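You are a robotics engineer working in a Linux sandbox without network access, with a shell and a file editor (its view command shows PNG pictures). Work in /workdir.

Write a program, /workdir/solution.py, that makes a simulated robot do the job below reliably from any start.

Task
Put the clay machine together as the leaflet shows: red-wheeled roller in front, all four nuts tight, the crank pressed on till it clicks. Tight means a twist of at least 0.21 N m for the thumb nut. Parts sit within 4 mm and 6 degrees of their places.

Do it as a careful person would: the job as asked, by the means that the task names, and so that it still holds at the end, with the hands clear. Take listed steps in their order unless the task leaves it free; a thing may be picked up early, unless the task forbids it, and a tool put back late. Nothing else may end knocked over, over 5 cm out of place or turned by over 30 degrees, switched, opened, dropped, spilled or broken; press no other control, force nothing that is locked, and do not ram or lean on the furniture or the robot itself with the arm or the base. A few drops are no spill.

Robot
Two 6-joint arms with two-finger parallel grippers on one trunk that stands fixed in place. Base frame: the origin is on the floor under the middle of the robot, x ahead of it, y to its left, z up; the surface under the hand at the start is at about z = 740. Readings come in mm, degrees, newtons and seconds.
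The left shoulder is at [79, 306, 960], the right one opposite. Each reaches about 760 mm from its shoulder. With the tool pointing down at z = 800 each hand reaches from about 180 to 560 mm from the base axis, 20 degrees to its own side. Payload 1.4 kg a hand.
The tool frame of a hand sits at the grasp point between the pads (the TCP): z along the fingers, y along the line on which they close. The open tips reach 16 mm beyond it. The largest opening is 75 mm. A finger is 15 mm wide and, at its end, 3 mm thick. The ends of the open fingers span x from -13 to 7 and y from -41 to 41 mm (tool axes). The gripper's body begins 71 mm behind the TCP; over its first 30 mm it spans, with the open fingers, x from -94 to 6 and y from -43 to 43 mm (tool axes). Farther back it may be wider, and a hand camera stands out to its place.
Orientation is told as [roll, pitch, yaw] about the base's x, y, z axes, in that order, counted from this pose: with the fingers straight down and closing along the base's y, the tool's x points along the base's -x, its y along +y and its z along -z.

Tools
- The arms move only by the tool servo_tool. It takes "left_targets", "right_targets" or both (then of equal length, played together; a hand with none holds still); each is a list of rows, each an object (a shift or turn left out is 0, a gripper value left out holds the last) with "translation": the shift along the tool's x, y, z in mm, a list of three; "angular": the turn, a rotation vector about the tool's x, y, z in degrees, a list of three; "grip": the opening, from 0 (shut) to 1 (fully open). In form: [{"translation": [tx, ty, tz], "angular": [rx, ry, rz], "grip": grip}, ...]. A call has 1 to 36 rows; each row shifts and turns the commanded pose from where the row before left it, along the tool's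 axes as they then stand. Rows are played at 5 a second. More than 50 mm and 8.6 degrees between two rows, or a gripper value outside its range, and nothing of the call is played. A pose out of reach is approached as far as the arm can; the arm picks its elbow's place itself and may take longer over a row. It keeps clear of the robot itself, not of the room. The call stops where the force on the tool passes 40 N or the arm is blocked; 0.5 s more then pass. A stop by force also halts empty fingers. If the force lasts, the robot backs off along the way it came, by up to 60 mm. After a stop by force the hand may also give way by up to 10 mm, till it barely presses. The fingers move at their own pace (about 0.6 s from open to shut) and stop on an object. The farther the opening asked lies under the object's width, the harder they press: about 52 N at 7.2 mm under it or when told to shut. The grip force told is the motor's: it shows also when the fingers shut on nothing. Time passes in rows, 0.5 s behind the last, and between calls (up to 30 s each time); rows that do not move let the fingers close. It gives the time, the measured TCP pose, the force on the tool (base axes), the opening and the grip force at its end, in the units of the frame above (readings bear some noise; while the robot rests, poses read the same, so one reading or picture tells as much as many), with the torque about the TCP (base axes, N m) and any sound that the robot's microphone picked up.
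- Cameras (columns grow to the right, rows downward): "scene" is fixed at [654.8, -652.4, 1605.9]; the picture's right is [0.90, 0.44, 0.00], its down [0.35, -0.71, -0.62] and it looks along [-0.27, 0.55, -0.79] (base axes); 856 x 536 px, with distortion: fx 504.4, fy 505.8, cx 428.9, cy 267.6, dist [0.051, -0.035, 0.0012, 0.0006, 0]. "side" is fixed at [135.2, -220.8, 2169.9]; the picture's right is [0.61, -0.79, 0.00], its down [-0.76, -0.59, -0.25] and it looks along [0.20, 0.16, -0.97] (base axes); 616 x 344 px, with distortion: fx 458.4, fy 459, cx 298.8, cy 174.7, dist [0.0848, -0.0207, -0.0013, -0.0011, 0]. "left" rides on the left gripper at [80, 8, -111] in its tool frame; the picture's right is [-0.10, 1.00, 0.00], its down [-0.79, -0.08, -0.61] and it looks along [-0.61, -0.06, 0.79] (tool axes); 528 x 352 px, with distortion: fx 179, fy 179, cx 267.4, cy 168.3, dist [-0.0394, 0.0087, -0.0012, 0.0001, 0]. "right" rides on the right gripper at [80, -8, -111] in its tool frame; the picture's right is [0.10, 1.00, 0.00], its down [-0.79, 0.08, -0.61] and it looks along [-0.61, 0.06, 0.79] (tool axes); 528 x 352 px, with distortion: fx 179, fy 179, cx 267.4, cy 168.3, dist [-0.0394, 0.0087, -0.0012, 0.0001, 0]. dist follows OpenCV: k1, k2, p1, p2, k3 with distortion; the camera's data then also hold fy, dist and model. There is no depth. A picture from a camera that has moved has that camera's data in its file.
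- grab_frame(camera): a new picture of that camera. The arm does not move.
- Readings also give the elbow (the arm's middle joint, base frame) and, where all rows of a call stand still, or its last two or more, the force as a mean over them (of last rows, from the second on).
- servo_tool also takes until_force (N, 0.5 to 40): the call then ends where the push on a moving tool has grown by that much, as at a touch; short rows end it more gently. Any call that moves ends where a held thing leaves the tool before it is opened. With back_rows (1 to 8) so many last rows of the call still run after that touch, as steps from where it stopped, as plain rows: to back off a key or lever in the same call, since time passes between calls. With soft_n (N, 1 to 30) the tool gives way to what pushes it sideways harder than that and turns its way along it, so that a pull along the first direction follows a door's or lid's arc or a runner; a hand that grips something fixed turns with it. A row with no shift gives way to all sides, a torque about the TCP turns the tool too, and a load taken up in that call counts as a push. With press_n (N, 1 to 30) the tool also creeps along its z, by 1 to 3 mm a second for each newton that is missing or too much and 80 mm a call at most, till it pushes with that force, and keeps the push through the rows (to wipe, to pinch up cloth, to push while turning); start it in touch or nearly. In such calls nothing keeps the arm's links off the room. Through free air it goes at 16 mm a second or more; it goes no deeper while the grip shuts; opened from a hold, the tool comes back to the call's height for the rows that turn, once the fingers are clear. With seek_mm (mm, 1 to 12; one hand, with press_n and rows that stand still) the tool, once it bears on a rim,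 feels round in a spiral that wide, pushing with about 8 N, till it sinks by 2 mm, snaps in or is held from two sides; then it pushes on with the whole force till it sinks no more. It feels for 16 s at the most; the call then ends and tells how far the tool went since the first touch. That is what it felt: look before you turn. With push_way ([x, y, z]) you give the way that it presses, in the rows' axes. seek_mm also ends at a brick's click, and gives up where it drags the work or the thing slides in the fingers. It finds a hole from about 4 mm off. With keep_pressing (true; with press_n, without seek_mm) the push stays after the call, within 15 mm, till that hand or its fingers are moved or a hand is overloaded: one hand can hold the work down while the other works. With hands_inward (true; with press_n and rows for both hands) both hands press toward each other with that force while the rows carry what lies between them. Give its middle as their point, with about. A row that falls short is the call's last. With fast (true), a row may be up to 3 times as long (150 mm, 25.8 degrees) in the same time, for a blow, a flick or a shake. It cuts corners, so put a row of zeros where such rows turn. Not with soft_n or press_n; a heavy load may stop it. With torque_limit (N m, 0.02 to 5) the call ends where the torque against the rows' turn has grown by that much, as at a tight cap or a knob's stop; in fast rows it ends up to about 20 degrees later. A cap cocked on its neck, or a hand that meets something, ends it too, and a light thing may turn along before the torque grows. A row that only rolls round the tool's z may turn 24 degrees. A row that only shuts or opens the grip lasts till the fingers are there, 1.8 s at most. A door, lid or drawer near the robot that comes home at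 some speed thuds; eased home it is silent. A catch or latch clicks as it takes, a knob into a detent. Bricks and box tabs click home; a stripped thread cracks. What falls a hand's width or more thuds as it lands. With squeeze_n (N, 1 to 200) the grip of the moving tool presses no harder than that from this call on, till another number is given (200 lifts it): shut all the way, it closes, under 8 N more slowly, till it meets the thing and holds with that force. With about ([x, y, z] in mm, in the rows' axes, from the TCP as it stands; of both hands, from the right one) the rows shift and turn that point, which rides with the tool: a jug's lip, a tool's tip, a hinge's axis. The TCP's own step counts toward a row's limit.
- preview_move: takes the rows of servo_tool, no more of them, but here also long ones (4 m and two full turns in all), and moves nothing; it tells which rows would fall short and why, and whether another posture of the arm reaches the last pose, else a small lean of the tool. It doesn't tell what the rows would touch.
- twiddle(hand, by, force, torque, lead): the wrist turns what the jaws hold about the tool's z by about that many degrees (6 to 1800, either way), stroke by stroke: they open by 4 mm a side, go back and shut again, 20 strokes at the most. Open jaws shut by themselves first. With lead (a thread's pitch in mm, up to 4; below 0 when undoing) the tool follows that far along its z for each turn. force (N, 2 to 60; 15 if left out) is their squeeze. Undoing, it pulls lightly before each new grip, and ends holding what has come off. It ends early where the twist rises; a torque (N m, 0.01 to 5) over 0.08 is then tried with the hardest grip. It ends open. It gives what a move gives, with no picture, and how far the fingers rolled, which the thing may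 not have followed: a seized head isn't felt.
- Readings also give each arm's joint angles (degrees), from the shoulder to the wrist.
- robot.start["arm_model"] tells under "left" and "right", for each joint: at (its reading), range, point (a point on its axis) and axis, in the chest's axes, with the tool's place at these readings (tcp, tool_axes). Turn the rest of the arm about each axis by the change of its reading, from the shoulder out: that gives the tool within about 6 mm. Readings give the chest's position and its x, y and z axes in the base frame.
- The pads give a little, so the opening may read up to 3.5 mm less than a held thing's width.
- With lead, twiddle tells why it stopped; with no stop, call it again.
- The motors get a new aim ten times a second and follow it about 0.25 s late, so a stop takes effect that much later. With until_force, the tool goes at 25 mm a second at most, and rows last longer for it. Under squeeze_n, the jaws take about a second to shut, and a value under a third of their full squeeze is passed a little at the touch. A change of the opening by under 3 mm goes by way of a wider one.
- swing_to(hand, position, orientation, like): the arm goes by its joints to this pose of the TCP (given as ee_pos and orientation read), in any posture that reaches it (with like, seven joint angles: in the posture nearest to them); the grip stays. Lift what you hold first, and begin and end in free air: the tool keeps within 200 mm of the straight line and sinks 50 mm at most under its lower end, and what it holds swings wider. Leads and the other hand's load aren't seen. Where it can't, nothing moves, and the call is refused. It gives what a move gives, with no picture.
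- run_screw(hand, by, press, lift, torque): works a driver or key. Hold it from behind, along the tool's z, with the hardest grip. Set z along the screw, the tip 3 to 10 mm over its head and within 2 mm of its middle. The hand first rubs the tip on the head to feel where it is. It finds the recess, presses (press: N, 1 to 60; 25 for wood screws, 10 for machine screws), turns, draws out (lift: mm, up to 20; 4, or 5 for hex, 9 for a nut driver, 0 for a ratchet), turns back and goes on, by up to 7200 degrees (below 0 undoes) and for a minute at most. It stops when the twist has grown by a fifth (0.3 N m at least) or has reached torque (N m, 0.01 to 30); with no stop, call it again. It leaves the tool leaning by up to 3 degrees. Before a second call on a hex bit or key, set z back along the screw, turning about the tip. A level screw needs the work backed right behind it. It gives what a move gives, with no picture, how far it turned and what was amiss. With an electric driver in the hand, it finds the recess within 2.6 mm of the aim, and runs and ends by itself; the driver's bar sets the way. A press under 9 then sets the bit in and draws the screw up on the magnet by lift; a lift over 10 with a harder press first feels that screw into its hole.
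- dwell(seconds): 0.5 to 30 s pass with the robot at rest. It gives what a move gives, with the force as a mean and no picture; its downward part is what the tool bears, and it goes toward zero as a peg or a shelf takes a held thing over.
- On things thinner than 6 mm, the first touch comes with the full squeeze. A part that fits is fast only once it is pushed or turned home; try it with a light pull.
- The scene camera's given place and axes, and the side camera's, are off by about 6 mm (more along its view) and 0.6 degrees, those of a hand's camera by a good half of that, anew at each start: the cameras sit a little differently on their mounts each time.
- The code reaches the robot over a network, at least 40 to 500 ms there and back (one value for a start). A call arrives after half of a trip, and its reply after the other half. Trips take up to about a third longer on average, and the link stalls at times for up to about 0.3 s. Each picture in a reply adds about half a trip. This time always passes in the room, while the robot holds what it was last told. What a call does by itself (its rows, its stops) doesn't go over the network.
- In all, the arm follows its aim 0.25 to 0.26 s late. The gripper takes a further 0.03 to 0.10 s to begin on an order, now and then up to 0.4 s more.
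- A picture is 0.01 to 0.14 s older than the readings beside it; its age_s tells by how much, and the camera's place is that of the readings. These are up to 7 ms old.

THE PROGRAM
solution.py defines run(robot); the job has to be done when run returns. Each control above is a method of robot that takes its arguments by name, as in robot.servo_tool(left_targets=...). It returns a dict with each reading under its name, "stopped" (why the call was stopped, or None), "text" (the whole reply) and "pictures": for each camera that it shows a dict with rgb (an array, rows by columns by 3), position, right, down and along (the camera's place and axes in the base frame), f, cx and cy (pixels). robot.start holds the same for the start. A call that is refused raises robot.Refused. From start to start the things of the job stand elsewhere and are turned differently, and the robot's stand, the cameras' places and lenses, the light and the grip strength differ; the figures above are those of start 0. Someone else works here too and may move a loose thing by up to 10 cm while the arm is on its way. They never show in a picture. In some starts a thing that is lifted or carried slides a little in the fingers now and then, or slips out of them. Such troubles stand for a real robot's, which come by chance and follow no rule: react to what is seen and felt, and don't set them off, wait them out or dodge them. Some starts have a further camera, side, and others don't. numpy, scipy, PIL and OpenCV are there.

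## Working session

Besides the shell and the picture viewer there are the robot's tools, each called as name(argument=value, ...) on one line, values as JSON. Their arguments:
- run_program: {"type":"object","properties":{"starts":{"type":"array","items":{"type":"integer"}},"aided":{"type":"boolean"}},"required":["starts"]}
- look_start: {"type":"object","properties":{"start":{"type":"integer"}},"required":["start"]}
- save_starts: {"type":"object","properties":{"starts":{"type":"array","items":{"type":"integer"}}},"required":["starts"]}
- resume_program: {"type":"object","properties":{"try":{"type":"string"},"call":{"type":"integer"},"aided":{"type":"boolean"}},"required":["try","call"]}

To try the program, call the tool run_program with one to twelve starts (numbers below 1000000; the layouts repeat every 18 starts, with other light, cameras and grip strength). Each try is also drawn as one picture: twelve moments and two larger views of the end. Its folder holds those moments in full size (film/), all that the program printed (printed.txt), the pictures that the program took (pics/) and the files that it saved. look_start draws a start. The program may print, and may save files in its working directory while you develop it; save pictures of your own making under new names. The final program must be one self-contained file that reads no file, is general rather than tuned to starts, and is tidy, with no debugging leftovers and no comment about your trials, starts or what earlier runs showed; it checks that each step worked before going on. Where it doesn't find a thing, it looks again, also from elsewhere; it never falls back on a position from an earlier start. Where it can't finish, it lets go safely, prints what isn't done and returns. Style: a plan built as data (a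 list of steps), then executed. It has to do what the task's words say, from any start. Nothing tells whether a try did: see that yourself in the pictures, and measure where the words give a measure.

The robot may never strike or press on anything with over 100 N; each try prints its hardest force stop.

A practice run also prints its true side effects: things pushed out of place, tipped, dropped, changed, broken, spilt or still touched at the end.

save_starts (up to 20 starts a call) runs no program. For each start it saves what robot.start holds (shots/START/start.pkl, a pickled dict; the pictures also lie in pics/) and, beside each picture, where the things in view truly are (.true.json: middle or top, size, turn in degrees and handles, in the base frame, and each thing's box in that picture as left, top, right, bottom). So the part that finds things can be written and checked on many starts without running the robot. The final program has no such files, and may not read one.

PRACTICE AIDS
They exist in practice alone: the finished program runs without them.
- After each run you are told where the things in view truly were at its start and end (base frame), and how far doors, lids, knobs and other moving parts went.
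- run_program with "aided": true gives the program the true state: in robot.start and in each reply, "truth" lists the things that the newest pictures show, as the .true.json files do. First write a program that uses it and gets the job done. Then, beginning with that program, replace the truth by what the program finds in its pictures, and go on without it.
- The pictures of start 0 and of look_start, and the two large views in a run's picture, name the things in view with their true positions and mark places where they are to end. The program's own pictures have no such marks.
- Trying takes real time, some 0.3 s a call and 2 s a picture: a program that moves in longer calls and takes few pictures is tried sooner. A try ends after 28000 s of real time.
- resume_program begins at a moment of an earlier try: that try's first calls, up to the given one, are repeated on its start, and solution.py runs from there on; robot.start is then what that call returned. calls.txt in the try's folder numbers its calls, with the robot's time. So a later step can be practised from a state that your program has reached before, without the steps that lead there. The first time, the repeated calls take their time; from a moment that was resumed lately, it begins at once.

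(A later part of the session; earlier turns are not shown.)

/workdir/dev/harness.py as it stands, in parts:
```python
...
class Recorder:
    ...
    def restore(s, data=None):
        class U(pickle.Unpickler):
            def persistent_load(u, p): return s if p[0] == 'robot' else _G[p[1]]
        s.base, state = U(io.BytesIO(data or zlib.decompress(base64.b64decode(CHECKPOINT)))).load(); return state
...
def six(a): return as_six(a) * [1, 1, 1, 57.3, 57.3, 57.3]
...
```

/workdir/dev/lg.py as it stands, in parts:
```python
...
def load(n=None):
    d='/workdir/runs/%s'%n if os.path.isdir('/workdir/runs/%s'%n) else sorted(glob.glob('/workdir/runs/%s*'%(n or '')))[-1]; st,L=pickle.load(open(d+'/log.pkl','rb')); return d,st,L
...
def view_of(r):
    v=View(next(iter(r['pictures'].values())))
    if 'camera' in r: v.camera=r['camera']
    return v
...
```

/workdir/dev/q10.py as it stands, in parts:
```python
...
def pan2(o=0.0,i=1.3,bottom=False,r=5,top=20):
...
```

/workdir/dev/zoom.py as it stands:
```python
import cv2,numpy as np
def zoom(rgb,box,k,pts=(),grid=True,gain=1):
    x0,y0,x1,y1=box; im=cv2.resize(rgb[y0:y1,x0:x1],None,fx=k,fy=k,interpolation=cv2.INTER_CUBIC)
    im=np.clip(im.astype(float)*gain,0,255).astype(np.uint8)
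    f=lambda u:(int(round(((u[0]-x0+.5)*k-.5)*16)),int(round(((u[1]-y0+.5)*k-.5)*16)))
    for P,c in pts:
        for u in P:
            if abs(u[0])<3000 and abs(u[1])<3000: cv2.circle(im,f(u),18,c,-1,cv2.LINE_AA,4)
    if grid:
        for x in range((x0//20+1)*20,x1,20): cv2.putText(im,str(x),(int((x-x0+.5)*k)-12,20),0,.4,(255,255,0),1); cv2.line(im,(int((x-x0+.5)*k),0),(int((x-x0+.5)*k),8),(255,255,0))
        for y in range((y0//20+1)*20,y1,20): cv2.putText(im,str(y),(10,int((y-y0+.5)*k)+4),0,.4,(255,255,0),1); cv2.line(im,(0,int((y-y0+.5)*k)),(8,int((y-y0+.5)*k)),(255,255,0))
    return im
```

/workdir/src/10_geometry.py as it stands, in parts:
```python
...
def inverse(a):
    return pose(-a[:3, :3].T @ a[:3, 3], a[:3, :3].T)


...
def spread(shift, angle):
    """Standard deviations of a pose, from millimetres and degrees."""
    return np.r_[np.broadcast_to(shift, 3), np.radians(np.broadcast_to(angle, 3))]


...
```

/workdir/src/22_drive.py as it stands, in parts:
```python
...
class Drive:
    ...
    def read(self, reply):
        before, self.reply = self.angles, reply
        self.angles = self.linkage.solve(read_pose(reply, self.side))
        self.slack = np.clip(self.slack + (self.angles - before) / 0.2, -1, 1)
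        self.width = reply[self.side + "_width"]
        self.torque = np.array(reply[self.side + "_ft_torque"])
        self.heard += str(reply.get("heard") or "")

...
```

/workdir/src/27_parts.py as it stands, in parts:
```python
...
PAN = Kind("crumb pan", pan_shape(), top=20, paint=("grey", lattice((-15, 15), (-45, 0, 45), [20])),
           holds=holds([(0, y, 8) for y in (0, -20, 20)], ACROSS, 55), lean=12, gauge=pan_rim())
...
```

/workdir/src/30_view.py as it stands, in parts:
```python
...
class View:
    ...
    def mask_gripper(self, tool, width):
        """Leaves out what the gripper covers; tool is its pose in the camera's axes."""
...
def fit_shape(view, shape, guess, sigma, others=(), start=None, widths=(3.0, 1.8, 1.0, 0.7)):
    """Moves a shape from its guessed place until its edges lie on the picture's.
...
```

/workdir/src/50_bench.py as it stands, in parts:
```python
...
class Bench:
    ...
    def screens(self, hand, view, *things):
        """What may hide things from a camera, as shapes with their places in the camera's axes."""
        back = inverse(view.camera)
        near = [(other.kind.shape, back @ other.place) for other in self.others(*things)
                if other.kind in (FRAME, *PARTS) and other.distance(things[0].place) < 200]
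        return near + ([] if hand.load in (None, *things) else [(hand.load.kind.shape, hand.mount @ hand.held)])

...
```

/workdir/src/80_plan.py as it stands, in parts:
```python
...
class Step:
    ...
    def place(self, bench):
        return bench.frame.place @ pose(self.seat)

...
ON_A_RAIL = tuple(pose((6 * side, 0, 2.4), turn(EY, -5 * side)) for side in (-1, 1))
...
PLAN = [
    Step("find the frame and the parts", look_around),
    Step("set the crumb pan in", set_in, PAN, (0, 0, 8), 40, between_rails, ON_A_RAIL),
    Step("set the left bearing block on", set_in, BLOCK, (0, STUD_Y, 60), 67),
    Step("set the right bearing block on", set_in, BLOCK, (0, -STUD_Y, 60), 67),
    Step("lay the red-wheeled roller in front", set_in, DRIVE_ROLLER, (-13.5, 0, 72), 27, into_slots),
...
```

```bash
cd /workdir; cat src/60_handling.py src/65_nuts.py
```

```text
# ---------------------------------------------------------------- taking and setting down

def close_on(hand, thing, grip, way):
    """Comes down around a part and shuts the fingers on it."""
    aim = way.tool
    hand.glide(aim, pace=6, opening=way.opening)
    for _ in range(3):
        miss = hand.tool()[:3, 3] - way.tool[:3, 3]
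        hand.robot.note(miss=miss)  # dev
        if np.hypot(*miss[:2]) < 3 and -3 < miss[2] < 1.5:
            break
        aim = shifted(aim, -0.6 * np.clip(miss, -4, 4))
        hand.move(lifted(aim, 12), aim, pace=5, free=False)
    width = hand.jaws(0)
    if not grip.width - 4 < width < grip.width + 3:
        hand.jaws(way.opening)
        raise Setback(f"the fingers closed to {width:.0f} mm on the {thing.kind.name}")
    tool, hold = hand.tool(), pose(grip.spot + 5 * EZ, turn(EZ, grip.azimuth))
    lying, across = way.place @ hold, tool[:3, 1]
    along = unit(np.cross(across, EZ))
    squared = np.c_[along, across, np.cross(along, across)] if grip.width < WIDE else lying[:3, :3]
    centred = lying[:3, 3] - across * ((lying[:3, 3] - tool[:3, 3]) @ across)
    thing.place = pose(centred, squared) @ inverse(hold)
    hand.grasped = hand.held = inverse(tool) @ thing.place
    hand.load, hand.grip, hand.drive.weight = thing, grip, thing.kind.weight


def approach(bench, hand, thing, grip):
    """Comes over a lying part and looks at it twice on the way down; gives the way to take it."""
    way, looks, seen = Way(), 0, False
    for _ in range(6):
        before, way = way, way_to_take(hand, thing, grip, bench.others(thing), way.tool)
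        if way.tool is None:
            break
        if looks and angle_between(before.tool, way.tool) > 25:
            looks = 0
        if looks == 2:
            return way
        move, height = (hand.glide, 28) if looks else (hand.travel, 75)
        move(hand.within_reach(lifted(way.tool, height)), opening=way.opening)
        view = bench.observe(hand)
        seen = bench.locate(hand, view, thing, spread([2, 2, 0.5], [0.5, 0.5, 1]) if seen else spread([9, 9, 1], [0.5, 0.5, 4]))
        if seen is False:
            bench.lose(thing, view)
            raise Setback(f"the {thing.kind.name} is not where it was")
        looks += 1
    raise Setback(f"the {thing.kind.name} cannot be taken as planned")


def take(bench, trip):
    """Picks a part up from where it lies."""
    hand, thing = trip.hand, trip.thing
    bench.robot.tag = "take " + thing.kind.name  # dev
    bench.make_way(hand)
    way = approach(bench, hand, thing, trip.grip)
    try:
        close_on(hand, thing, trip.grip, way)
    except Setback:
        hand.rise(60)
        bench.lose(thing, bench.observe(hand))
        raise
    hand.rise(45)
    if hand.drive.width < trip.grip.width - 4:
        raise Setback(f"the {thing.kind.name} has slipped out of the fingers")


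def let_go(hand, place, wider=7.0):
    """Opens the fingers a little and draws them up clear of the part."""
    thing, hand.load, hand.drive.weight = hand.load, None, 0.0
    thing.place = place
    hand.drive.relax()
    hand.jaws(hand.drive.width + wider)
    hand.rise(70)


def hover(bench, hand, place):
    """Brings the held part to a place in the air, and makes sure how it is held."""
    hand.travel(hand.within_reach(place @ inverse(hand.held)))
    if not bench.check_load(hand, bench.observe(hand)):
        raise Setback(f"the {hand.load.kind.name} does not sit in the fingers as it should")


def lay_down(bench, hand, spot):
    bench.robot.tag = "lay"  # dev
    hand.travel(hand.within_reach(lifted(spot, 40) @ inverse(hand.held)))
    bench.check_load(hand, bench.observe(hand))
    hand.move(hand.within_reach(lifted(spot, -3) @ inverse(hand.held), shift=False), pace=5, free=False)
    let_go(hand, bench.lying(hand.load.kind, hand.load_place()), 16)


def free_hands(bench):
    """Lays back what a hand still holds, and looks for what it has lost."""
    for hand in bench.hands:
        thing = hand.load
        if thing is not None and hand.jaws(0) > hand.grip.width - 4:
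            lay_down(bench, hand, thing.place)
        elif thing is not None:
            let_go(hand, hand.load_place(), 40)
            bench.lose(thing, bench.observe(hand))


def choose_trip(bench, step):
    """The best first trip among all loose parts of the step's kind."""
    kind, seat = step.kind, step.place(bench)
    loose = [thing for thing in bench.things if thing.kind is kind and not thing.fitted]
    if not loose:
        raise Setback(f"no {kind.name} is to be seen")
    setting = cache(lambda hand, grip: step.way(bench, hand, grip).cost)
    for holds in (kind.holds, kind.holds + kind.makeshifts):
        trip = min((plan_trip(bench, thing, holds, setting) for thing in loose),
                   key=lambda trip: trip.cost + trip.thing.distance(seat) / 1000)
        if trip.cost < 7 or not kind.makeshifts:
            break
    if trip.cost > IMPOSSIBLE:
        raise Setback(f"no hand can bring the {kind.name} to its place")
    return trip


def fetch(bench, step):
    """Gets a part into a hand that can fit it, if need be by way of the table; gives the hand and how it goes on."""
    for _ in range(4):
        bench.search(step.kind)
        trip = bench.trip = choose_trip(bench, step)
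        bench.robot.say(step.name, trip.hand.side, "cost %.1f" % trip.cost, "az", trip.grip.azimuth, "pitch", trip.grip.pitch, trip.grip.spot, None if trip.spot is None else six(trip.spot))  # dev
        take(bench, trip)
        if trip.spot is None:
            trip.hand.grip = replace(trip.grip, tool=inverse(trip.hand.held))
            way = step.way(bench, trip.hand, trip.hand.grip)
            if way.tool is None:
                break
            bench.robot.tag = "set " + step.kind.name  # dev
            return trip.hand, way
        lay_down(bench, trip.hand, trip.spot)
    raise Setback(f"the {step.kind.name} cannot be brought to its place as planned")


# ---------------------------------------------------------------- fitting parts into the machine

def find_way_in(bench, hand, mouth, axes=np.eye(3), catch=1.4):
    """Brings the held part against the mouth of a close fit, touch by touch, until it sinks in.

    The part goes in against the third of the axes (machine axes); along the first two it must come within catch
    millimetres of the mouth. Each touch on the rim makes the spots around it less likely.
    """
    axes = bench.frame.place[:3, :3] @ axes
    out, shape = axes[:, 2], hand.load.kind.shape
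    lever = np.radians(shape.high.max() - 10) if hand.load.kind in (BLOCK, KEEPER, BAR) else 0.0
    spots = lattice(span(6, 0.4), span(6, 0.4))
    sight = axes[:, :2].T @ (mouth @ inverse(hand.held) @ inverse(hand.mount))[:3, 2]
    doubt = np.linalg.inv(0.8 ** 2 * np.eye(2) + 1.3 ** 2 * np.outer(sight, sight))
    chances = (1 + np.einsum("ni,ij,nj->n", spots, doubt, spots) / 4) ** -3
    caught = np.exp(-0.5 * ((spots[:, None] - spots) ** 2).sum(2) / np.hypot(0.6 * catch, 0.5) ** 2)
    drift, twist = np.zeros(2), 0.0

    def landing():
        return axes.T @ (hand.load_place() - mouth)[:3, 3]

    for touch in range(24):
        wanted = spots[(caught @ chances).argmax()]
        swivel = (0, 0.6, -0.6)[touch % 3] * (touch >= 12)
        aim = pose(mouth[:3, 3] + axes[:, :2] @ (wanted - drift), turn(out, swivel - twist) @ mouth[:3, :3]) @ inverse(hand.held)
        hand.glide(shifted(aim, 9 * out), shifted(aim, -10 * out), pace=4, free=False)
        landed = landing()
        askew = np.degrees(rotvec(hand.load_place()[:3, :3] @ mouth[:3, :3].T) @ out) - swivel
        bench.robot.note(touch=(wanted, landed, askew))  # dev
        if -6 < landed[2] < -1.6:
            hand.glide(shifted(aim, -19 * out), pace=4, free=False)
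            bench.robot.note(touch=(wanted, landing(), askew))  # dev
        sunk = landing()[2] < -6
        if sunk and np.hypot(*landing()[:2]) < 5:
            return shifted(mouth, axes[:, :2] @ landing()[:2])
        fair = 0.85 * np.exp(-(lever * askew / catch) ** 2)
        chances = chances * (1 - fair * np.exp(-(((spots - landed[:2]) ** 2).sum(1) / catch ** 2) ** 2))
        drift += 0.5 * np.clip(landed[:2] - wanted, -3, 3)
        twist += 0.4 * np.clip(askew, -1, 1)
        if sunk or touch % 4 == 3:
            hand.glide(shifted(hand.tool(), (14 - landing()[2]) * out), free=False)
            bench.check_load(hand, bench.observe(hand))
    raise Setback(f"the {hand.load.kind.name} does not go in")


def onto_studs(bench, hand, step, goal):
    """Starts a part on its studs; gives its goal as it was felt."""
    return lifted(find_way_in(bench, hand, lifted(goal, step.entry)), -step.entry)


def into_slots(bench, hand, step, goal):
    """Starts a roller between the blocks: one end first and against its block, then the other."""
    mouth, along, back = lifted(goal, step.entry), bench.frame.place[:3, 1], inverse(hand.held)
    tilts = {end: pose(mouth[:3, 3], turn(bench.frame.place[:3, 0], -5 * end) @ mouth[:3, :3]) @ back for end in (1, -1)}
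    end = min(tilts, key=lambda end: hand.strain(lifted(tilts[end], 10)))
    clear = shifted(tilts[end], -2.5 * end * along)
    hand.glide(lifted(clear, 16), clear, pace=4, free=False)
    bench.robot.note(touch=(np.zeros(2), as_six(inverse(mouth) @ hand.load_place())[:3], end))  # dev
    level = shifted(mouth, 3 * end * along)
    hand.glide(shifted(tilts[end], 4 * end * along), lifted(level, -9) @ back, pace=3, free=False)
    bench.robot.note(touch=(np.zeros(2), as_six(inverse(mouth) @ hand.load_place())[:3], end))  # dev
    return goal


def into_bay(bench, hand, step, goal):
    """Starts a part that has room around it; gives the goal to aim at so that it arrives in the middle."""
    mouth = lifted(goal, step.entry - 10)
    hand.glide(mouth @ inverse(hand.held), pace=8)
    return shifted(goal, -0.6 * np.clip((hand.load_place() - mouth)[:3, 3], -2, 2) * (1, 1, 0))


def between_rails(bench, hand, step, goal):
    """Sets the tilted pan down on its low edge and slides that against its rail; let go, it drops between both."""
    low = unit(goal[:3, 2] * (1, 1, 0))
    edge = goal[:3, 3] + 27.5 * goal[:3, 0] * np.sign(goal[:3, 0] @ low)
    snug = shifted(goal, step.place(bench)[:3, 3] + 27.5 * low - edge)
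    clear = lifted(into_bay(bench, hand, step, shifted(snug, -3.5 * low)), -2.5)
    for place in (clear, shifted(clear, 7 * low)):
        hand.glide(place @ inverse(hand.held), pace=3, free=False)
        bench.robot.note(touch=(low[:2], (hand.load_place() - snug)[:3, 3], tilt_of(hand.load_place())))  # dev
    return hand.load_place()


def release_height(bench, hand, goal):
    """How high above its goal the part must be for the fingers to open without touching anything, the cover least."""
    points = carry(goal @ inverse(hand.held), gripper_points(round(hand.grip.width + 5)))
    return next((height for height in range(22) if all(
        other.gap(points + height * EZ) > (3.5 if other.kind is COVER else 0.3) for other in bench.others())), 22)


def lower(hand, goal, press):
    """Slides the held part down to its goal in stages, easing off where it binds; aims press mm below it."""
    stalls = 0
    while stalls < 3 and (left := (hand.load_place() - goal)[2, 3]) > 1.5:
        heights = [left + 5] * bool(stalls) + [max(left - 18, -press)]
        hand.glide(*(lifted(goal, height) @ inverse(hand.held) for height in heights), pace=5, free=False)
        stalls = stalls + 1 if left - (hand.load_place() - goal)[2, 3] < min(5, left / 2) else 0
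        hand.robot.note(seat=(goal[2, 3] - TABLE, as_six(inverse(goal) @ hand.load_place())))  # dev


def press_down(hand, kind, way, height):
    """Pushes a part that sticks at a height on its studs down with the shut fingertips."""
    tool = lifted(way.tool, kind.top - hand.grip.spot[2])
    hand.travel(hand.within_reach(lifted(tool, height + 15)), opening=4)
    hand.move(lifted(tool, -3), pace=3, free=False)
    hand.rise(70)


def sits(offset, most):
    return abs(offset[:3, 3]).max() < most and tilt_of(offset) < 1.4 * most


def set_in(bench, step):
    """Brings a part down to its seat, lets go of it and sees that it lies right; if not, it lifts it out and starts over."""
    hand, way = fetch(bench, step)
    thing, grip = hand.load, hand.grip
    above = lifted(way.tool, step.entry + 12)
    for tolerance in (3.2, 4, 4, 4):
        if hand.load is None:
            again = Way(0, shifted(way.tool, way.place[:3, :3] @ offset[:3, 3]), way.place @ offset, grip.width + 10)
            hand.travel(hand.within_reach(lifted(again.tool, 30)), opening=again.opening)
            close_on(hand, thing, grip, again)
            hand.move(above, free=False)
        goal = way.tool @ inverse(grip.tool)
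        hover(bench, hand, lifted(goal, step.entry + 20))
        with hand.way_out(above):
            goal = step.start(bench, hand, step, goal)
            height = release_height(bench, hand, goal)
            lower(hand, lifted(goal, height), 1 if height else 4)
        heights = np.arange(8, (hand.load_place() - way.place)[2, 3] + 8, 8)
        perches = [*step.perches, *(pose((0, 0, height)) for height in heights)]
        let_go(hand, way.place)
        offset = bench.inspect(hand, thing, perches)
        if step.start is onto_studs and not sits(offset, tolerance) and offset[2, 3] < step.entry - 6:
            press_down(hand, thing.kind, way, offset[2, 3])
            offset, tolerance = bench.inspect(hand, thing, perches), 4
        if sits(offset, tolerance):
            thing.fitted = True
            return
    raise Failure(f"the {thing.kind.name} does not settle in its place")
# ---------------------------------------------------------------- the nuts

THREAD_PITCH, THREAD_LENGTH = 1.25, 7.5
TIGHT, AIMED_TWIST = 0.21, 0.33


def start_nut(bench, step):
    """Sets a nut on its stud, where the thread begins."""
    hand, way = fetch(bench, step)
    nut = hand.load
    hover(bench, hand, lifted(way.place, step.entry + 20))
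    with hand.way_out(lifted(way.tool, step.entry + 12)):
        lower(hand, lifted(onto_studs(bench, hand, step, way.place), THREAD_LENGTH), 4)
    let_go(hand, lifted(step.place(bench), THREAD_LENGTH), 16)
    if not sits(bench.inspect(hand, nut, []), 6):
        bench.lose(nut, bench.observe(hand))
        raise Setback("the nut is not on its stud")
    nut.fitted = True


def around(seat, azimuths, heights, grip):
    """The poses of a hand that holds a nut at these azimuths and heights over its seat."""
    azimuths, heights = np.broadcast_arrays(azimuths, heights)
    return np.array([seat @ flat_pose(0, 0, height, azimuth) for azimuth, height in zip(azimuths, heights)]) @ grip.tool


def best_stroke(bench, nut, seat):
    """The hand and grip that turn a nut best, and the azimuths at which a stroke begins and ends."""
    azimuths, points, strokes = np.arange(175, -180, -5), gripper_points(46), []
    for hand, grip in product(bench.hands, grips_of(NUT.holds)):
        tools = around(seat, azimuths, 0, grip)
        fine = np.maximum(hand.strain(tools), hand.strain(lifted(tools, 16))) < 1.3
        for index in np.flatnonzero(fine):
            fine[index] = clearance(carry(tools[index], points[points[:, 2] < -10]), bench.others(nut)) > 5
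        for first, beyond in np.flatnonzero(np.diff(np.r_[0, fine, 0])).reshape(-1, 2):
            middle, half = azimuths[first:beyond].mean(), min(2.5 * (beyond - first - 1), 85)
            worth = 2 * half - 2 * max(grip.pitch - 22, 0) - max(15 - grip.pitch, 0) - 25 * failures(bench, hand, grip)
            if half >= 10:
                strokes.append((worth, hand, grip, middle + half, middle - half))
    if not strokes:
        raise Setback("no hand can turn the nut")
    return max(strokes, key=lambda stroke: stroke[0])[1:]


def arc(start, end):
    """Azimuths, row by row, of a turn that begins and ends gently."""
    steps = np.r_[0.4, np.ones(int(abs(end - start) / 7.4)), 0.6, 0.25]
    return start + (end - start) * np.cumsum(steps) / steps.sum()


def tighten(bench, step):
    """Turns a nut down its stud stroke by stroke, until one grip after another meets more twist than is asked for."""
    seat = step.place(bench)
    nut = min((thing for thing in bench.things if thing.kind is NUT), key=lambda thing: thing.distance(seat))
    hand, grip, first, last = best_stroke(bench, nut, seat)
    drive, bench.trip = hand.drive, Trip(0, hand, nut, grip)
    bench.robot.tag = "tighten"  # dev
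    bench.make_way(hand)
    hand.travel(hand.within_reach(around(seat, [first], 45, grip)[0]), opening=46)
    bench.observe(hand)
    hand.glide(around(seat, [first], THREAD_LENGTH + 10, grip)[0], pace=6)

    def azimuth():
        return yaw_of(inverse(seat) @ hand.tool() @ inverse(grip.tool))

    drift, free_running, resisted, misses = np.zeros(3), [0.0], 0, 0
    for _ in range(int(1.6 * 360 * THREAD_LENGTH / THREAD_PITCH / (first - last)) + 8):
        height, back = nut.place[2, 3] - seat[2, 3], arc(azimuth(), first)
        heights = height + 10 * np.r_[np.minimum(np.arange(1, len(back) + 1) / 3, 1), 1 - eased(4)]
        drive.follow(hand.curve(shifted(around(seat, np.r_[back, [first] * 4], heights, grip), -drift)), free=False)
        miss = (hand.tool() - around(seat, [first], height, grip)[0])[:3, 3]
        drift += 0.6 * np.clip(miss, -5, 5)
        bench.robot.note(miss=miss)  # dev
        misses = misses + 1 if np.linalg.norm(miss) > 5 else 0
        if 0 < misses < 4:
            continue
        if misses or not grip.width - 4 < hand.jaws(0) < grip.width + 3:
            break
        aims, _ = drive.leading(hand.curve(around(seat, arc(first, last), height - 3, grip)), drive.angles)
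        stopped = not drive.send([*aims, aims[-1]], torque_limit=AIMED_TWIST)
        stroke, reading = first - azimuth(), drive.torque[2]
        twist = np.median(free_running) - reading
        nut.place = lifted(seat, max(height - THREAD_PITCH * stroke / 360, 0))
        bench.robot.note(stroke=(stroke, height, twist, drive.reply["stopped"]))  # dev
        drive.relax({1: 46})
        if not stopped and twist < TIGHT:
            free_running.append(reading)
        resisted = resisted + 1 if twist > 1.25 * TIGHT else 0
        if resisted >= (2 if stopped and stroke < 30 and height < 0.8 else 4):
            hand.rise(70)
            nut.place = seat
            bench.robot.say("   tight", height, twist)  # dev
            return
    hand.jaws(46)
    hand.rise(70)
    raise Setback("the nut does not come tight")
```

```bash
cd /workdir; cat src/70_crank.py src/80_plan.py dev/harness.py dev/x9.py dev/rp.py dev/lg.py
```

```text
# ---------------------------------------------------------------- the crank

def way_to_press(hand, grip, seat, others, reach):
    """The best way to bring the crank to its seat from reach mm outside; it may stand at any angle on its shaft."""
    angles = np.arange(-30, 91, 7.5)
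    places = np.array([seat @ pose(rotation=turn(EY, angle)) for angle in angles])
    tools = places @ grip.tool
    outside = shifted(tools, -reach * seat[:3, 1])
    costs = np.maximum(hand.strain(tools), hand.strain(outside)) + (90 - angles) / 200

    def crowded(index):
        points = carry(tools[index], gripper_points(round(grip.width + 8)))
        return crowding(min(clearance(points, others), points[:, 2].min() - TABLE), 8)

    cost, index = cheapest(costs, crowded)
    return Way() if index is None else Way(cost, tools[index], places[index])


def press_on(bench, step):
    """Starts the crank on the shaft and presses it home, harder and harder until it clicks."""
    hand, way = fetch(bench, step)
    crank, drive, out = hand.load, hand.drive, -bench.frame.place[:3, 1]
    hover(bench, hand, shifted(way.place, (step.entry + 18) * out))
    drive.heard = ""

    def clicked():
        return "click" in drive.heard or "snap" in drive.heard

    def push(force):
        """Pushes along the shaft with so many newtons, or pulls; gives how far the crank then is from its seat."""
        lead = drive.leading([home], hand.calibration.angles(shifted(hand.tool(), 10 * np.sign(force) * out)))[0][0]
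        drive.anchor()
        drive.send(np.linspace(drive.aim, lead + drive.yielding(home, -force * out), 5)[[1, 2, 3, 4, 4]])
        bench.robot.say("   press", force, six(inverse(way.place) @ hand.load_place()), drive.width, drive.heard, drive.reply["stopped"])  # dev
        return (hand.load_place() - way.place)[:3, 3] @ out

    with hand.way_out(shifted(way.tool, (step.entry + 18) * out)):
        mouth = find_way_in(bench, hand, shifted(way.place, step.entry * out), np.c_[EX, EZ, -EY])
        home = hand.calibration.angles(shifted(mouth, -step.entry * out) @ inverse(hand.held))
        for force in range(1, 30, 4):
            if not clicked():
                push(force)
        if not clicked() and push(-6) > 2.5:
            raise Setback("the crank does not click on")
    let_go(hand, step.place(bench) @ pose(rotation=turn(EY, 90)), 10)
    crank.fitted = True
# ---------------------------------------------------------------- the plan

@dataclass
class Step:
    name: str
    action: object                # action(bench, step) does it, or raises a Setback
    kind: Kind = None
    seat: tuple = (0, 0, 0)       # the part's place in the machine's axes
    entry: float = 0.0            # how far from its seat it meets the machine
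    start: object = onto_studs    # how it is started there
    perches: tuple = ()           # where else it may come to rest

    def place(self, bench):
        return bench.frame.place @ pose(self.seat)

    def way(self, bench, hand, grip):
        others = [thing for thing in bench.others() if thing.fitted or thing.kind is not self.kind]
        if self.kind is CRANK:
            return way_to_press(hand, grip, self.place(bench), others, self.entry + 12)
        return way_to_set(hand, self.kind, grip, self.place(bench), others, self.entry + 12)


def look_around(bench, step):
    bench.survey()


def look_over(bench, step):
    """Looks at the finished machine from several sides: each part that shows must be seen in its seat."""
    parts = [thing for thing in bench.things if thing.kind in PARTS]
    shown, confirmed = set(), set()
    for hand, spot in product(bench.hands, BEARINGS):
        view = bench.look_at(hand, *spot)
        for part in parts:
            fit = bench.measure(hand, view, part)
            if fit.count > 40:
                shown.add(part)
            if fit.score > 0.38 and sits(inverse(part.place) @ view.camera @ fit.place, 5):
                confirmed.add(part)
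            bench.robot.say("   over", part.kind.name, "%.2f" % fit.score, fit.count, six(inverse(part.place) @ view.camera @ fit.place))  # dev
        if confirmed >= set(parts):
            break
    if shown - confirmed:
        raise Failure("not seen in place: " + ", ".join(part.kind.name for part in shown - confirmed))


ON_A_RAIL = tuple(pose((6 * side, 0, 2.4), turn(EY, -5 * side)) for side in (-1, 1))
STUDS = {"rear left": (STUD_X, STUD_Y), "front left": (-STUD_X, STUD_Y),
         "rear right": (STUD_X, -STUD_Y), "front right": (-STUD_X, -STUD_Y)}

PLAN = [
    Step("find the frame and the parts", look_around),
    Step("set the crumb pan in", set_in, PAN, (0, 0, 8), 40, between_rails, ON_A_RAIL),
    Step("set the left bearing block on", set_in, BLOCK, (0, STUD_Y, 60), 67),
    Step("set the right bearing block on", set_in, BLOCK, (0, -STUD_Y, 60), 67),
    Step("lay the red-wheeled roller in front", set_in, DRIVE_ROLLER, (-13.5, 0, 72), 27, into_slots),
    Step("lay the blue-wheeled roller behind it", set_in, IDLE_ROLLER, (13.5, 0, 72), 27, into_slots),
    Step("set the drive cover on", set_in, COVER, (0, 103, 8), 80, into_bay),
    Step("set the left roller keeper on", set_in, KEEPER, (0, STUD_Y, 88.5), 38.5),
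    Step("set the right roller keeper on", set_in, KEEPER, (0, -STUD_Y, 88.5), 38.5),
    Step("set the rear tie bar on", set_in, BAR, (STUD_X, 0, 99.5), 27.5),
    Step("set the front tie bar on", set_in, BAR, (-STUD_X, 0, 99.5), 27.5),
    *(Step(f"{verb} the {corner} nut", action, NUT, (*stud, 111.5), 15.5)
      for corner, stud in STUDS.items() for verb, action in (("start", start_nut), ("tighten", tighten))),
    Step("press the crank on", press_on, CRANK, (-13.5, -94, 72), 15),
    Step("look the machine over", look_over),
]


def carry_out(bench, step):
    """Does one step of the plan, trying again in another way after each setback."""
    bench.failed_trips = []
    for _ in range(10):
        bench.trip = None
        try:
            free_hands(bench)
            return step.action(bench, step)
        except (Setback, bench.robot.Refused) as setback:
            print(f"{step.name}: {str(setback)[:100]}")
            bench.robot.say("SETBACK", step.name, setback)  # dev
            if bench.trip is not None:
                bench.failed_trips.append(bench.trip)
    raise Failure("too many setbacks")


def stand_clear(bench):
    """Puts down whatever is held and takes the hands away."""
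    for _ in range(3):
        with suppress(Setback, bench.robot.Refused):
            free_hands(bench)
            bench.make_way()
            return


def run(robot):
    bench = Bench(robot)
    for index, step in enumerate(PLAN):
        robot.checkpoint(str(index), (bench, index))  # dev
        try:
            carry_out(bench, step)
        except Failure as failure:
            print(f"Stopped: {failure}. Not done: " + "; ".join(left.name for left in PLAN[index:]))
            break
    else:
        print("The clay machine is put together.")
    robot.checkpoint("end", (bench, index))  # dev
    stand_clear(bench)
    bench.overview()  # dev

# ---- dev harness
import pickle, time, traceback, io, base64, zlib
_G = globals()
class _P(pickle.Pickler):
    def persistent_id(s, o):
        if isinstance(o, Recorder): return ('robot',)
        if isinstance(o, Kind): return ('name', next(k for k, v in _G.items() if v is o))
        if isinstance(o, type) and _G.get(o.__name__) is o and o.__module__ == Kind.__module__: return ('name', o.__name__)
class Recorder:
    def __init__(s, robot):
        s.robot, s.start, s.Refused, s.log, s.tag, s.base = robot, robot.start, robot.Refused, [], '', 0
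    def __getattr__(s, name):
        if name.startswith('__'): raise AttributeError(name)
        def call(**kw):
            rep = getattr(s.robot, name)(**kw)
            s.log.append(dict(rep, call=name, args=kw, tag=s.tag, n=s.base + len(s.log) + 1))
            return rep
        return call
    def note(s, **kw):
        if s.log: s.log[-1].update(kw)
    def say(s, *a):
        with open('said.txt', 'a') as f: print('[%d]' % (s.base + len(s.log)), *a, file=f)
    def save(s): pickle.dump((s.start, s.log), open('log.pkl', 'wb'))
    def checkpoint(s, name, state):
        f = io.BytesIO(); n = s.base + len(s.log); _P(f).dump((n, state)); open('ck_%s.pkl' % name, 'wb').write(f.getvalue()); s.say('checkpoint', name, 'call', n)
    def restore(s, data=None):
        class U(pickle.Unpickler):
            def persistent_load(u, p): return s if p[0] == 'robot' else _G[p[1]]
        s.base, state = U(io.BytesIO(data or zlib.decompress(base64.b64decode(CHECKPOINT)))).load(); return state
np.set_printoptions(precision=2, suppress=True, linewidth=200)
def six(a): return as_six(a) * [1, 1, 1, 57.3, 57.3, 57.3]
if 'run' in _G:
    _run = run
    def run(robot):
        rec = Recorder(robot)
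        try: _run(rec)
        finally: rec.save()
_plain = run
def run(robot):
    keep = []
    _B = Bench.__init__
    def init(s, r): _B(s, r); keep.append(s)
    Bench.__init__ = init
    _plain(robot)
    b = keep[0]
    if np.linalg.norm(b.frame.place[:2, 3] - (560, -60)) < 24 and all(t.fitted for t in b.things):
        step = PLAN[-3]; seat = step.place(b); nut = min((t for t in b.things if t.kind is NUT), key=lambda t: t.distance(seat))
        hand, grip, first, last = best_stroke(b, nut, seat); d = hand.drive; robot.tag = 'strip'
        hand.travel(hand.within_reach(around(seat, [first], 45, grip)[0]), opening=46); b.observe(hand)
        for limit in (0.25, 0.5, 0.8, 1.2, 2.0):
            hand.glide(around(seat, [first], 10, grip)[0], around(seat, [first], 0, grip)[0], pace=6); hand.jaws(0); d.heard = ''
            aims, _ = d.leading(hand.curve(around(seat, arc(first, last), -1, grip)), d.angles)
            d.send([*aims, aims[-1]], torque_limit=limit)
            robot.say('strip', limit, first - yaw_of(inverse(seat) @ hand.tool() @ inverse(grip.tool)), d.torque, d.heard, d.reply['stopped'], [(t['centre'], t['yaw']) for t in d.reply.get('truth', []) if 'nut' in t['name']])
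            d.relax({1: 46})
        hand.rise(70); b.make_way()
# helper: replay a run from checkpoint k with hooks.  exec after setting RUN, CK
exec(open('/workdir/dev/lg.py').read())
class Done(BaseException): pass
class Rep:
    tag=''
    class Refused(Exception): pass
    def __init__(s,L,n,N): s.L,s.n,s.N=L,n,N
    def note(s,**k): pass
    def say(s,*a): pass
    def __getattr__(s,name):
        def call(**k):
            if s.n>=s.N: raise Done
            r=s.L[s.n]; s.n+=1
            if r['call']!=name: print('diverged',s.n); raise Done
            return r
        return call
def resume(run,ck,N=10**9):
    d,st,L=load(run); rec=Recorder(Rb); b,i=rec.restore(open(d+'/ck_%s.pkl'%ck,'rb').read())
    R=Rep(L,rec.base,min(N,len(L))); b.robot=R
    for h in b.hands: h.robot=h.drive.robot=R
    return b,i,R,L
exec(open('/workdir/dev/env.py').read()); exec(open('/workdir/dev/truth.py').read()); exec(open('/workdir/dev/harness.py').read())
def load(n=None):
    d='/workdir/runs/%s'%n if os.path.isdir('/workdir/runs/%s'%n) else sorted(glob.glob('/workdir/runs/%s*'%(n or '')))[-1]; st,L=pickle.load(open(d+'/log.pkl','rb')); return d,st,L
def brief(L,a=0,b=None):
    for r in L[a:b]:
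        if r['call']=='grab_frame': print(r['n'],r['tag'],'pic',r['args']['camera'],np.round(r.get('frame',0),2),r.get('part',(0,0,0))[:3],r.get('load',(0,0,0))[:3]); continue
        h='left' if 'left_targets' in r['args'] or r['args'].get('hand')=='left' else 'right'
        print(r['n'],r['tag'],h[0],len(r['args'].get(h+'_targets',[])),'t%.1f'%r['time_s'],r[h+'_ee_pos'],np.array(r[h+'_joint angles'])[JOINTS],r[h+'_width'],r[h+'_contact_force'],r['stopped'] or '')
def view_of(r):
    v=View(next(iter(r['pictures'].values())))
    if 'camera' in r: v.camera=r['camera']
    return v
def show(L,idx,F,extra=(),box=None,k=3,cols=2,out='v/a.png',size=None,gain=1.2):
    ims=[]
    for i in idx:
        r=next(x for x in L if x['n']==i); v=view_of(r); items=[]
        if 'load' in r: items.append((KINDS[r['load'][0]].shape,r['mount']@r['load'][3]))
        if 'part' in r: items.append((KINDS[r['part'][0]].shape,inverse(v.camera)@r['part'][3]))
        if F is not None: items.append((FRAME.shape,inverse(v.camera)@F))
        items+=[(s,inverse(v.camera)@T) for s,T in extra]
        ims.append(overlay(v,items,box=box,k=k,size=size,gain=gain))
    sheet(ims,cols,out)
class Rb: start=None; Refused=None
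def bench_of(d):
    f=sorted(glob.glob(d+'/ck_*.pkl'),key=os.path.getmtime)[-1]; return Recorder(Rb).restore(open(f,'rb').read())[0]
def true_frame(st,L):
    """true frame pose from fitted blocks / truth list"""
    for r in L[::-1]:
        B=[t for t in r.get('truth',[]) if t['name']=='bearing block' and abs(t['centre'][2]-814)<1]
        if len(B)==2:
            a,b=sorted([np.array(t['centre']) for t in B],key=lambda c:c[1]); v=b-a
            return flat_pose(*((a+b)/2)[:2],TABLE,np.degrees(np.arctan2(v[1],v[0]))-90)
def centre(k): return (k.shape.low+k.shape.high)/2
```

```bash
cd /workdir; ls runs | tail -15; cat dev/pan.py; cat dev/env.py | head -40; cat dev/truth.py | head -40; cat dev/ed.py
```

```text
027_start9
028_start10
028_start3
029_start108
029_start109
029_start112
029_start113
029_start114
029_start116
029_start117
029_start119
029_start120
029_start121
029_start122
029_start125
# python dev/pan.py GLOB : pan setting summary
exec(open('/workdir/dev/lg.py').read())
for d in sorted(glob.glob('runs/'+sys.argv[1])):
    if not os.path.exists(d+'/log.pkl'): continue
    st,L=pickle.load(open(d+'/log.pkl','rb')); print(d); last=None
    F=true_frame(st,L)
    for r in L[:130]:
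        if not r['tag'].startswith('set crumb'): continue
        t=[t for t in r.get('truth',[]) if t['name']=='crumb pan']
        t=t and (np.round(t[0]['centre'] if F is None else carry(inverse(F),t[0]['centre']),1).tolist(),round(t[0]['yaw'],1),t[0]['tilt'])
        h='left' if 'left_targets' in r['args'] else 'right'
        if 'touch' in r: print('  ',r['n'],h[0],'low',r['touch'][0].round(1),r['touch'][1].round(1),'tilt %.0f'%r['touch'][2],'F',r[h+'_contact_force'],t)
        if 'seen' in r: print('  ',r['n'],'seen',(r['seen']*[1,1,1,57,57,57]).round(1),'%.2f'%r['part'][1],t)
import sys,glob,pickle,json,os,time
sys.path.insert(0,'/workdir/dev')
for _f in sorted(glob.glob('/workdir/src/*.py')): exec(compile(open(_f).read(),_f,'exec'))
from show import pics,sheet
from zoom import zoom
np.set_printoptions(precision=2,suppress=True,linewidth=200)
def overlay(v,items,box=None,k=3,gain=1.2,size=None):
    pts=[];cols=[(255,0,255),(255,255,0),(0,255,0),(0,255,255),(255,80,0)]
    for i,(s,T) in enumerate(items):
        P,_=v.visible_edges(s,T,[o for j,o in enumerate(items) if j!=i]); 
        if len(P): pts.append((v.project(carry(T,P)),cols[i%5]))
    if box is None:
        A=np.vstack([p for p,_ in pts]) if pts else np.array([[264,100.]]); c=(A.min(0)+A.max(0))/2; w,h=size or (np.ptp(A,axis=0)+30).astype(int)
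        x0=int(np.clip(c[0]-w/2,0,v.size[0]-w));y0=int(np.clip(c[1]-h/2,0,v.size[1]-h)); box=(x0,y0,x0+w,y0+h)
    return zoom(v.rgb,box,k,pts,grid=False,gain=gain)
def bundle(build,p,free,views,places,sig,widths=(2,1.5,1,1,.7,.7),verbose=True):
    p=dict(p); places=list(places); n=len(free); G=list(places)
    for w in widths:
        s=build(p); alt=[]
        for k in free:
            a=build({**p,k:p[k]+1e-6}); a.points=np.array([x[0] for x in a.samples])[s.kept]; a.tangents=s.tangents; alt.append(a)
        data=[]
        for v,T in zip(views,places):
            eye=inverse(T)[:3,3]; P,D=s.contours(eye); keep=v.shows(carry(T,P))&~s.hides(eye,P)
            J,o,st=match_edges(v,P[keep],D[keep],T,np.ceil(2*w+1))
            Js=np.stack([((a.contours(eye)[0]-P)[keep]*J[:,:3]).sum(1)*1e6 for a in alt],1); data.append((Js,J,o,st))
        x=np.zeros(n+6*len(views))
        for it in range(6):
            H=np.diag(np.r_[np.ones(n)*.05,np.tile(1/sig**2,len(views))]); b=-H@np.r_[np.zeros(n),np.concatenate([as_six(inverse(g)@T) for g,T in zip(G,places)])]; sc=[]
            for i,(Js,J,o,st) in enumerate(data):
                ix=np.r_[np.arange(n),n+6*i+np.arange(6)]; A=np.c_[Js,J]; f,wt=best_peaks(o,st,A@x[ix],w)
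                H[np.ix_(ix,ix)]+=(A.T*wt)@A; b[ix]+=A.T@(wt*f); sc.append(wt.mean())
            x=np.linalg.solve(H,b)
        for k,d in zip(free,x): p[k]+=d
        places=[T@nudge(x[n+6*i:n+6*i+6]) for i,T in enumerate(places)]
    if verbose: print({k:(round(float(p[k]),2),round(float(e),2)) for k,e in zip(free,np.sqrt(np.diag(np.linalg.inv(H))))},np.array(sc))
    return p,places
KINDS={k.name:k for k in (PAN,BLOCK,DRIVE_ROLLER,IDLE_ROLLER,COVER,KEEPER,BAR,NUT,CRANK)}
def true_things(truth):
    out=[]
    for t in truth:
        k=KINDS.get(t['name'])
        if k is None: continue
        yaw=t['yaw']+{'crumb pan':90,'bearing block':90,'roller keeper':90,'tie bar':90,'drive cover':90}.get(k.name,0)
        off={'drive roller':(0,3,0),'idle roller':(0,-7.5,0),'crank':(-24.5,29,0)}.get(k.name,(0,0,0))
        out.append(Thing(k,flat_pose(*t['centre'][:2],TABLE+k.rest,yaw)@pose(off)))
    return out
GOALS=[(PAN,(0,0,7),55),(BLOCK,(0,75,58),70),(BLOCK,(0,-75,58),70),(DRIVE_ROLLER,(-13.5,0,69),40),(IDLE_ROLLER,(13.5,0,69),40),(COVER,(0,103.5,7),80),
 (KEEPER,(0,75,86),42),(KEEPER,(0,-75,86),42),(BAR,(37,0,97),30),(BAR,(-37,0,97),30)]+[(NUT,(x,y,109),18) for x in(37,-37) for y in(75,-75)]
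def edit(p,*pairs):
    p='/workdir/'+p; s=open(p).read()
    for a,b in pairs:
        if isinstance(a,tuple):
            i=s.index(a[0]); a=s[i:s.index(a[1],i) if a[1] else None]
        assert s.count(a)==1,(p,a,s.count(a)); s=s.replace(a,b)
    open(p,'w').write(s)
```

```bash
cd /workdir; cat > dev/pan2.py <<'E'
# python dev/pan2.py GLOB : pan inspection per perch vs truth
exec(open('/workdir/dev/lg.py').read())
for d in sorted(glob.glob('runs/'+sys.argv[1])):
    if not os.path.exists(d+'/log.pkl'): continue
    st,L=pickle.load(open(d+'/log.pkl','rb')); b=Recorder(Rb).restore(open(d+'/ck_1.pkl','rb').read())[0]
    seat=PLAN[1].place(b); pan=next(t for t in b.things if t.kind is PAN); pan.place=seat
    for r in L[:140]:
        if r['tag'].startswith('set crumb') and 'seen' in r:
            t=[t for t in r.get('truth',[]) if t['name']=='crumb pan']
            v=view_of(r); h=next(h for h in b.hands if h.side==r['args']['camera']); v.mask_gripper(r['mount'],r[h.side+'_width'])
            g=inverse(v.camera)@seat; sc=b.screens(h,v,pan)
            print(d[-3:],r['n'],t and (round(t[0]['centre'][2],1),t[0]['tilt']),end=' ')
            for sig in (spread([1.5,1.5,5],[2,2,1.5]),):
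              for p in (np.eye(4),*ON_A_RAIL):
                f=fit_shape(v,PAN.gauge,g@p,sig,sc); o=six(inverse(seat)@v.camera@f.place)
                print('| %.0f %.2f'%(f.support,f.score),o[[0,1,2,4]].round(1),end=' ')
            print()
E
python dev/pan2.py '029*'
```

```text
Traceback (most recent call last):
  File "/workdir/dev/pan2.py", line 10, in <module>
    v=view_of(r); h=next(h for h in b.hands if h.side==r['args']['camera']); v.mask_gripper(r['mount'],r[h.side+'_width'])
                                                                                                       ~^^^^^^^^^^^^^^^^^
KeyError: 'right_width'
```

```bash
cd /workdir; python - <<'E'
s=open('dev/pan2.py').read()
s=s.replace("r[h.side+'_width']","[q for q in L[:r['n']] if h.side+'_width' in q][-1][h.side+'_width']")
open('dev/pan2.py','w').write(s)
E
python dev/pan2.py '029*'
```

```text
108 42 (758.0, 0) | 64 0.81 [ 0.4 -0.6  1.7  0.6] | 50 0.67 [-2.8  1.  -2.5  8.1] | 29 0.47 [ 5.5 -0.8  5.5 -5.6] 
109 42 (758.0, 0) | 69 0.83 [-0.6 -0.3  1.4 -0. ] | 26 0.44 [-4.6  0.6 -2.8  5.9] | 43 0.60 [ 7.7  0.8 -2.3 -4.6] 
112 42 (758.0, 0) | 54 0.74 [-0.  -0.5  2.6  0.2] | 15 0.35 [-5.7 -0.6  4.   4. ] | 24 0.44 [ 5.2 -0.4  3.3 -4.6] 
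113 41 (761.0, 5) | 40 0.59 [-0.2 -0.7  2.4 -0.2] | 20 0.39 [-5.1  0.5  0.6  5.6] | 68 0.86 [ 4.2 -0.6  4.1 -5.7] 
113 57 (761.0, 5) | 43 0.62 [-0.6 -0.5  2.4  0. ] | 20 0.39 [-5.   0.2  2.7  5. ] | 56 0.74 [ 4.7 -1.7  4.  -5. ] 
113 73 (786.0, 22) | 30 0.49 [-1.1  0.4 -6.5 -0.5] | 10 0.29 [-4.6 -0.1  1.   5.6] | 20 0.38 [ 4.8  0.2  4.5 -5.4] 
114 42 (758.0, 0) | 60 0.76 [ 0.5 -1.3  2.9  0.3] | 11 0.31 [-5.1 -0.4  2.4  4.8] | 24 0.42 [ 5.4 -0.8  4.6 -4.8] 
116 43 (760.0, 5) | 70 0.82 [0.9 0.9 3.9 0.5] | 19 0.37 [-5.3  0.7  0.6  6. ] | 39 0.55 [ 6.6  0.7  2.5 -4.8] 
116 57 (761.0, 5) | 44 0.61 [ 0.7 -0.3  2.9 -0.2] | 17 0.36 [-5.7  0.2  0.6  5.6] | 54 0.70 [ 5.8  3.6 -5.2 -5.2] 
116 71 (761.0, 6) | 48 0.63 [-0.1 -0.1  3.8  0.1] | 16 0.35 [-4.7  0.6  2.5  5.7] | 49 0.65 [ 7.7  1.2  1.  -4.7] 
117 42 (761.0, 5) | 43 0.60 [-0.2  0.6  0.7 -1.4] | 42 0.59 [-3.1  0.8  0.1  7.6] | 47 0.64 [ 6.1  0.2  1.1 -5.3] 
119 43 (758.0, 0) | 58 0.76 [-0.1 -1.2 -1.2 -0.2] | 24 0.43 [-5.9  0.4  0.9  4. ] | 32 0.52 [ 4.9  0.4  1.6 -4. ] 
120 42 (758.0, 0) | 64 0.82 [ 0.4 -1.3  0.8 -0. ] | 30 0.49 [-5.   0.1 -0.5  5.5] | 34 0.52 [ 4.4 -0.5  2.9 -5.2] 
121 42 (758.0, 0) | 62 0.80 [ 0.5 -1.   1.6 -0.2] | 15 0.34 [-6.2 -0.   0.9  3.8] | 33 0.51 [ 6.3 -0.6  5.3 -5.5] 
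122 42 (761.0, 5) | 42 0.60 [ 0.2 -0.1  1.4  0.2] | 18 0.37 [-4.4  0.2  0.6  5.4] | 70 0.85 [ 4.6 -0.   4.2 -5.4] 
122 56 (761.0, 5) | 53 0.69 [ 0.6 -0.4  5.5 -1.1] | 38 0.56 [-3.7  1.  -3.   8.1] | 68 0.83 [ 4.7 -1.1  5.6 -5.4] 
122 69 (761.0, 5) | 42 0.60 [-0.1  0.9  0.2 -0.3] | 18 0.36 [-6.7 -0.1  4.4  4.3] | 51 0.68 [ 3.7 -0.8  1.9 -5. ] 
125 42 (758.0, 0) | 63 0.83 [-0.9  0.3  1.3  0.1] | 19 0.39 [-6.4 -0.6  4.6  4.6] | 32 0.52 [ 4.8 -0.9  4.3 -5.4] 
```

```bash
cd /workdir; cat > dev/loc.py <<'E'
# python dev/loc.py GLOB : locate scores per kind
exec(open('/workdir/dev/lg.py').read())
import collections
S=collections.defaultdict(list); H=collections.defaultdict(list); M=[]
for d in sorted(glob.glob('runs/'+sys.argv[1])):
    if not os.path.exists(d+'/log.pkl'): continue
    st,L=pickle.load(open(d+'/log.pkl','rb'))
    for r in L:
        if 'paint' in r: S[r['part'][0]].append((round(r['part'][1],2),r['part'][2],round(float(r['paint']),1),d[-3:],r['n']))
        if 'load' in r: H[r['load'][0]].append((round(r['load'][1],2),d[-3:],r['n']))
    del L
for k,v in S.items():
    v.sort(); print(k,len(v),'median',v[len(v)//2][:3],'q20',v[len(v)//5][:3],[tuple(map(str,x)) for x in v[:5]])
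for k,v in H.items():
    v.sort(); print('held',k,len(v),'median',v[len(v)//2][0],[tuple(map(str,x)) for x in v[:4]])
E
python dev/loc.py '029*' | tr -d "'"
```

```text
crumb pan 25 median (np.float64(0.5), 370, 0.8) q20 (np.float64(0.47), 372, 0.9) [(0.41, 365, 0.7, 114, 29), (0.43, 363, 0.8, 114, 27), (0.44, 351, 1.0, 112, 29), (0.44, 358, 0.8, 125, 27), (0.45, 376, 1.0, 112, 27)]
bearing block 53 median (np.float64(0.67), 239, 1.0) q20 (np.float64(0.61), 186, 0.5) [(0.04, 165, 0.0, 120, 82), (0.07, 191, 0.3, 119, 66), (0.49, 182, 0.0, 114, 69), (0.53, 164, 0.9, 108, 48), (0.54, 238, 0.4, 112, 70)]
drive roller 20 median (np.float64(0.65), 199, 1.0) q20 (np.float64(0.59), 205, 1.0) [(0.55, 217, 1.0, 114, 105), (0.57, 221, 1.0, 114, 107), (0.58, 193, 0.5, 119, 87), (0.59, 203, 1.0, 122, 136), (0.59, 205, 1.0, 117, 121)]
idle roller 20 median (np.float64(0.63), 171, 0.5) q20 (np.float64(0.59), 206, 1.0) [(0.52, 206, 1.0, 114, 121), (0.53, 215, 1.0, 114, 123), (0.57, 183, 0.5, 119, 106), (0.58, 204, 1.0, 122, 152), (0.59, 206, 1.0, 122, 154)]
drive cover 26 median (np.float64(0.68), 140, 1.0) q20 (np.float64(0.62), 212, 0.5) [(0.57, 213, 0.8, 119, 122), (0.59, 222, 0.5, 109, 159), (0.59, 230, 0.6, 119, 124), (0.59, 305, 1.0, 122, 170), (0.6, 144, 1.0, 108, 127)]
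roller keeper 52 median (np.float64(0.67), 135, 1.0) q20 (np.float64(0.59), 147, 1.0) [(0.0, 0, 0.0, 117, 219), (0.0, 0, 0.0, 117, 227), (0.0, 131, 0.0, 117, 265), (0.0, 145, 0.0, 117, 246), (0.01, 132, 0.0, 117, 242)]
tie bar 35 median (np.float64(0.67), 159, 1.0) q20 (np.float64(0.55), 185, 1.0) [(0.3, 133, 1.0, 125, 201), (0.41, 207, 1.0, 119, 239), (0.45, 153, 0.8, 125, 205), (0.5, 186, 1.0, 119, 204), (0.5, 243, 1.0, 112, 207)]
thumb nut 62 median (np.float64(0.71), 75, 1.0) q20 (np.float64(0.62), 81, 1.0) [(0.49, 81, 0.7, 120, 483), (0.53, 82, 1.0, 108, 489), (0.55, 77, 1.0, 108, 239), (0.55, 80, 1.0, 112, 612), (0.57, 77, 0.5, 120, 246)]
crank 14 median (np.float64(0.64), 133, 1.0) q20 (np.float64(0.55), 129, 0.9) [(0.49, 134, 1.0, 112, 723), (0.5, 156, 1.0, 112, 721), (0.55, 129, 0.9, 119, 614), (0.59, 137, 0.9, 121, 658), (0.6, 140, 1.0, 121, 656)]
held crumb pan 18 median 0.65 [(0.44, 112, 35), (0.49, 114, 35), (0.54, 122, 49), (0.6, 113, 50)]
held bearing block 29 median 0.63 [(0.42, 109, 55), (0.43, 112, 77), (0.49, 109, 75), (0.5, 119, 76)]
held drive roller 10 median 0.59 [(0.47, 114, 112), (0.5, 112, 97), (0.53, 119, 94), (0.57, 108, 97)]
held idle roller 10 median 0.58 [(0.51, 119, 111), (0.53, 114, 128), (0.53, 117, 146), (0.55, 112, 114)]
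held drive cover 12 median 0.66 [(0.6, 119, 130), (0.61, 117, 181), (0.62, 109, 164), (0.65, 120, 158)]
held roller keeper 24 median 0.73 [(0.44, 120, 195), (0.47, 117, 204), (0.48, 108, 178), (0.57, 109, 223)]
held tie bar 17 median 0.6 [(0.38, 125, 210), (0.48, 119, 245), (0.52, 119, 209), (0.54, 112, 215)]
held thumb nut 40 median 0.58 [(0.39, 120, 488), (0.46, 112, 618), (0.46, 112, 624), (0.47, 108, 495)]
held crank 8 median 0.54 [(0.46, 112, 728), (0.47, 122, 716), (0.49, 108, 724), (0.53, 109, 736)]
```

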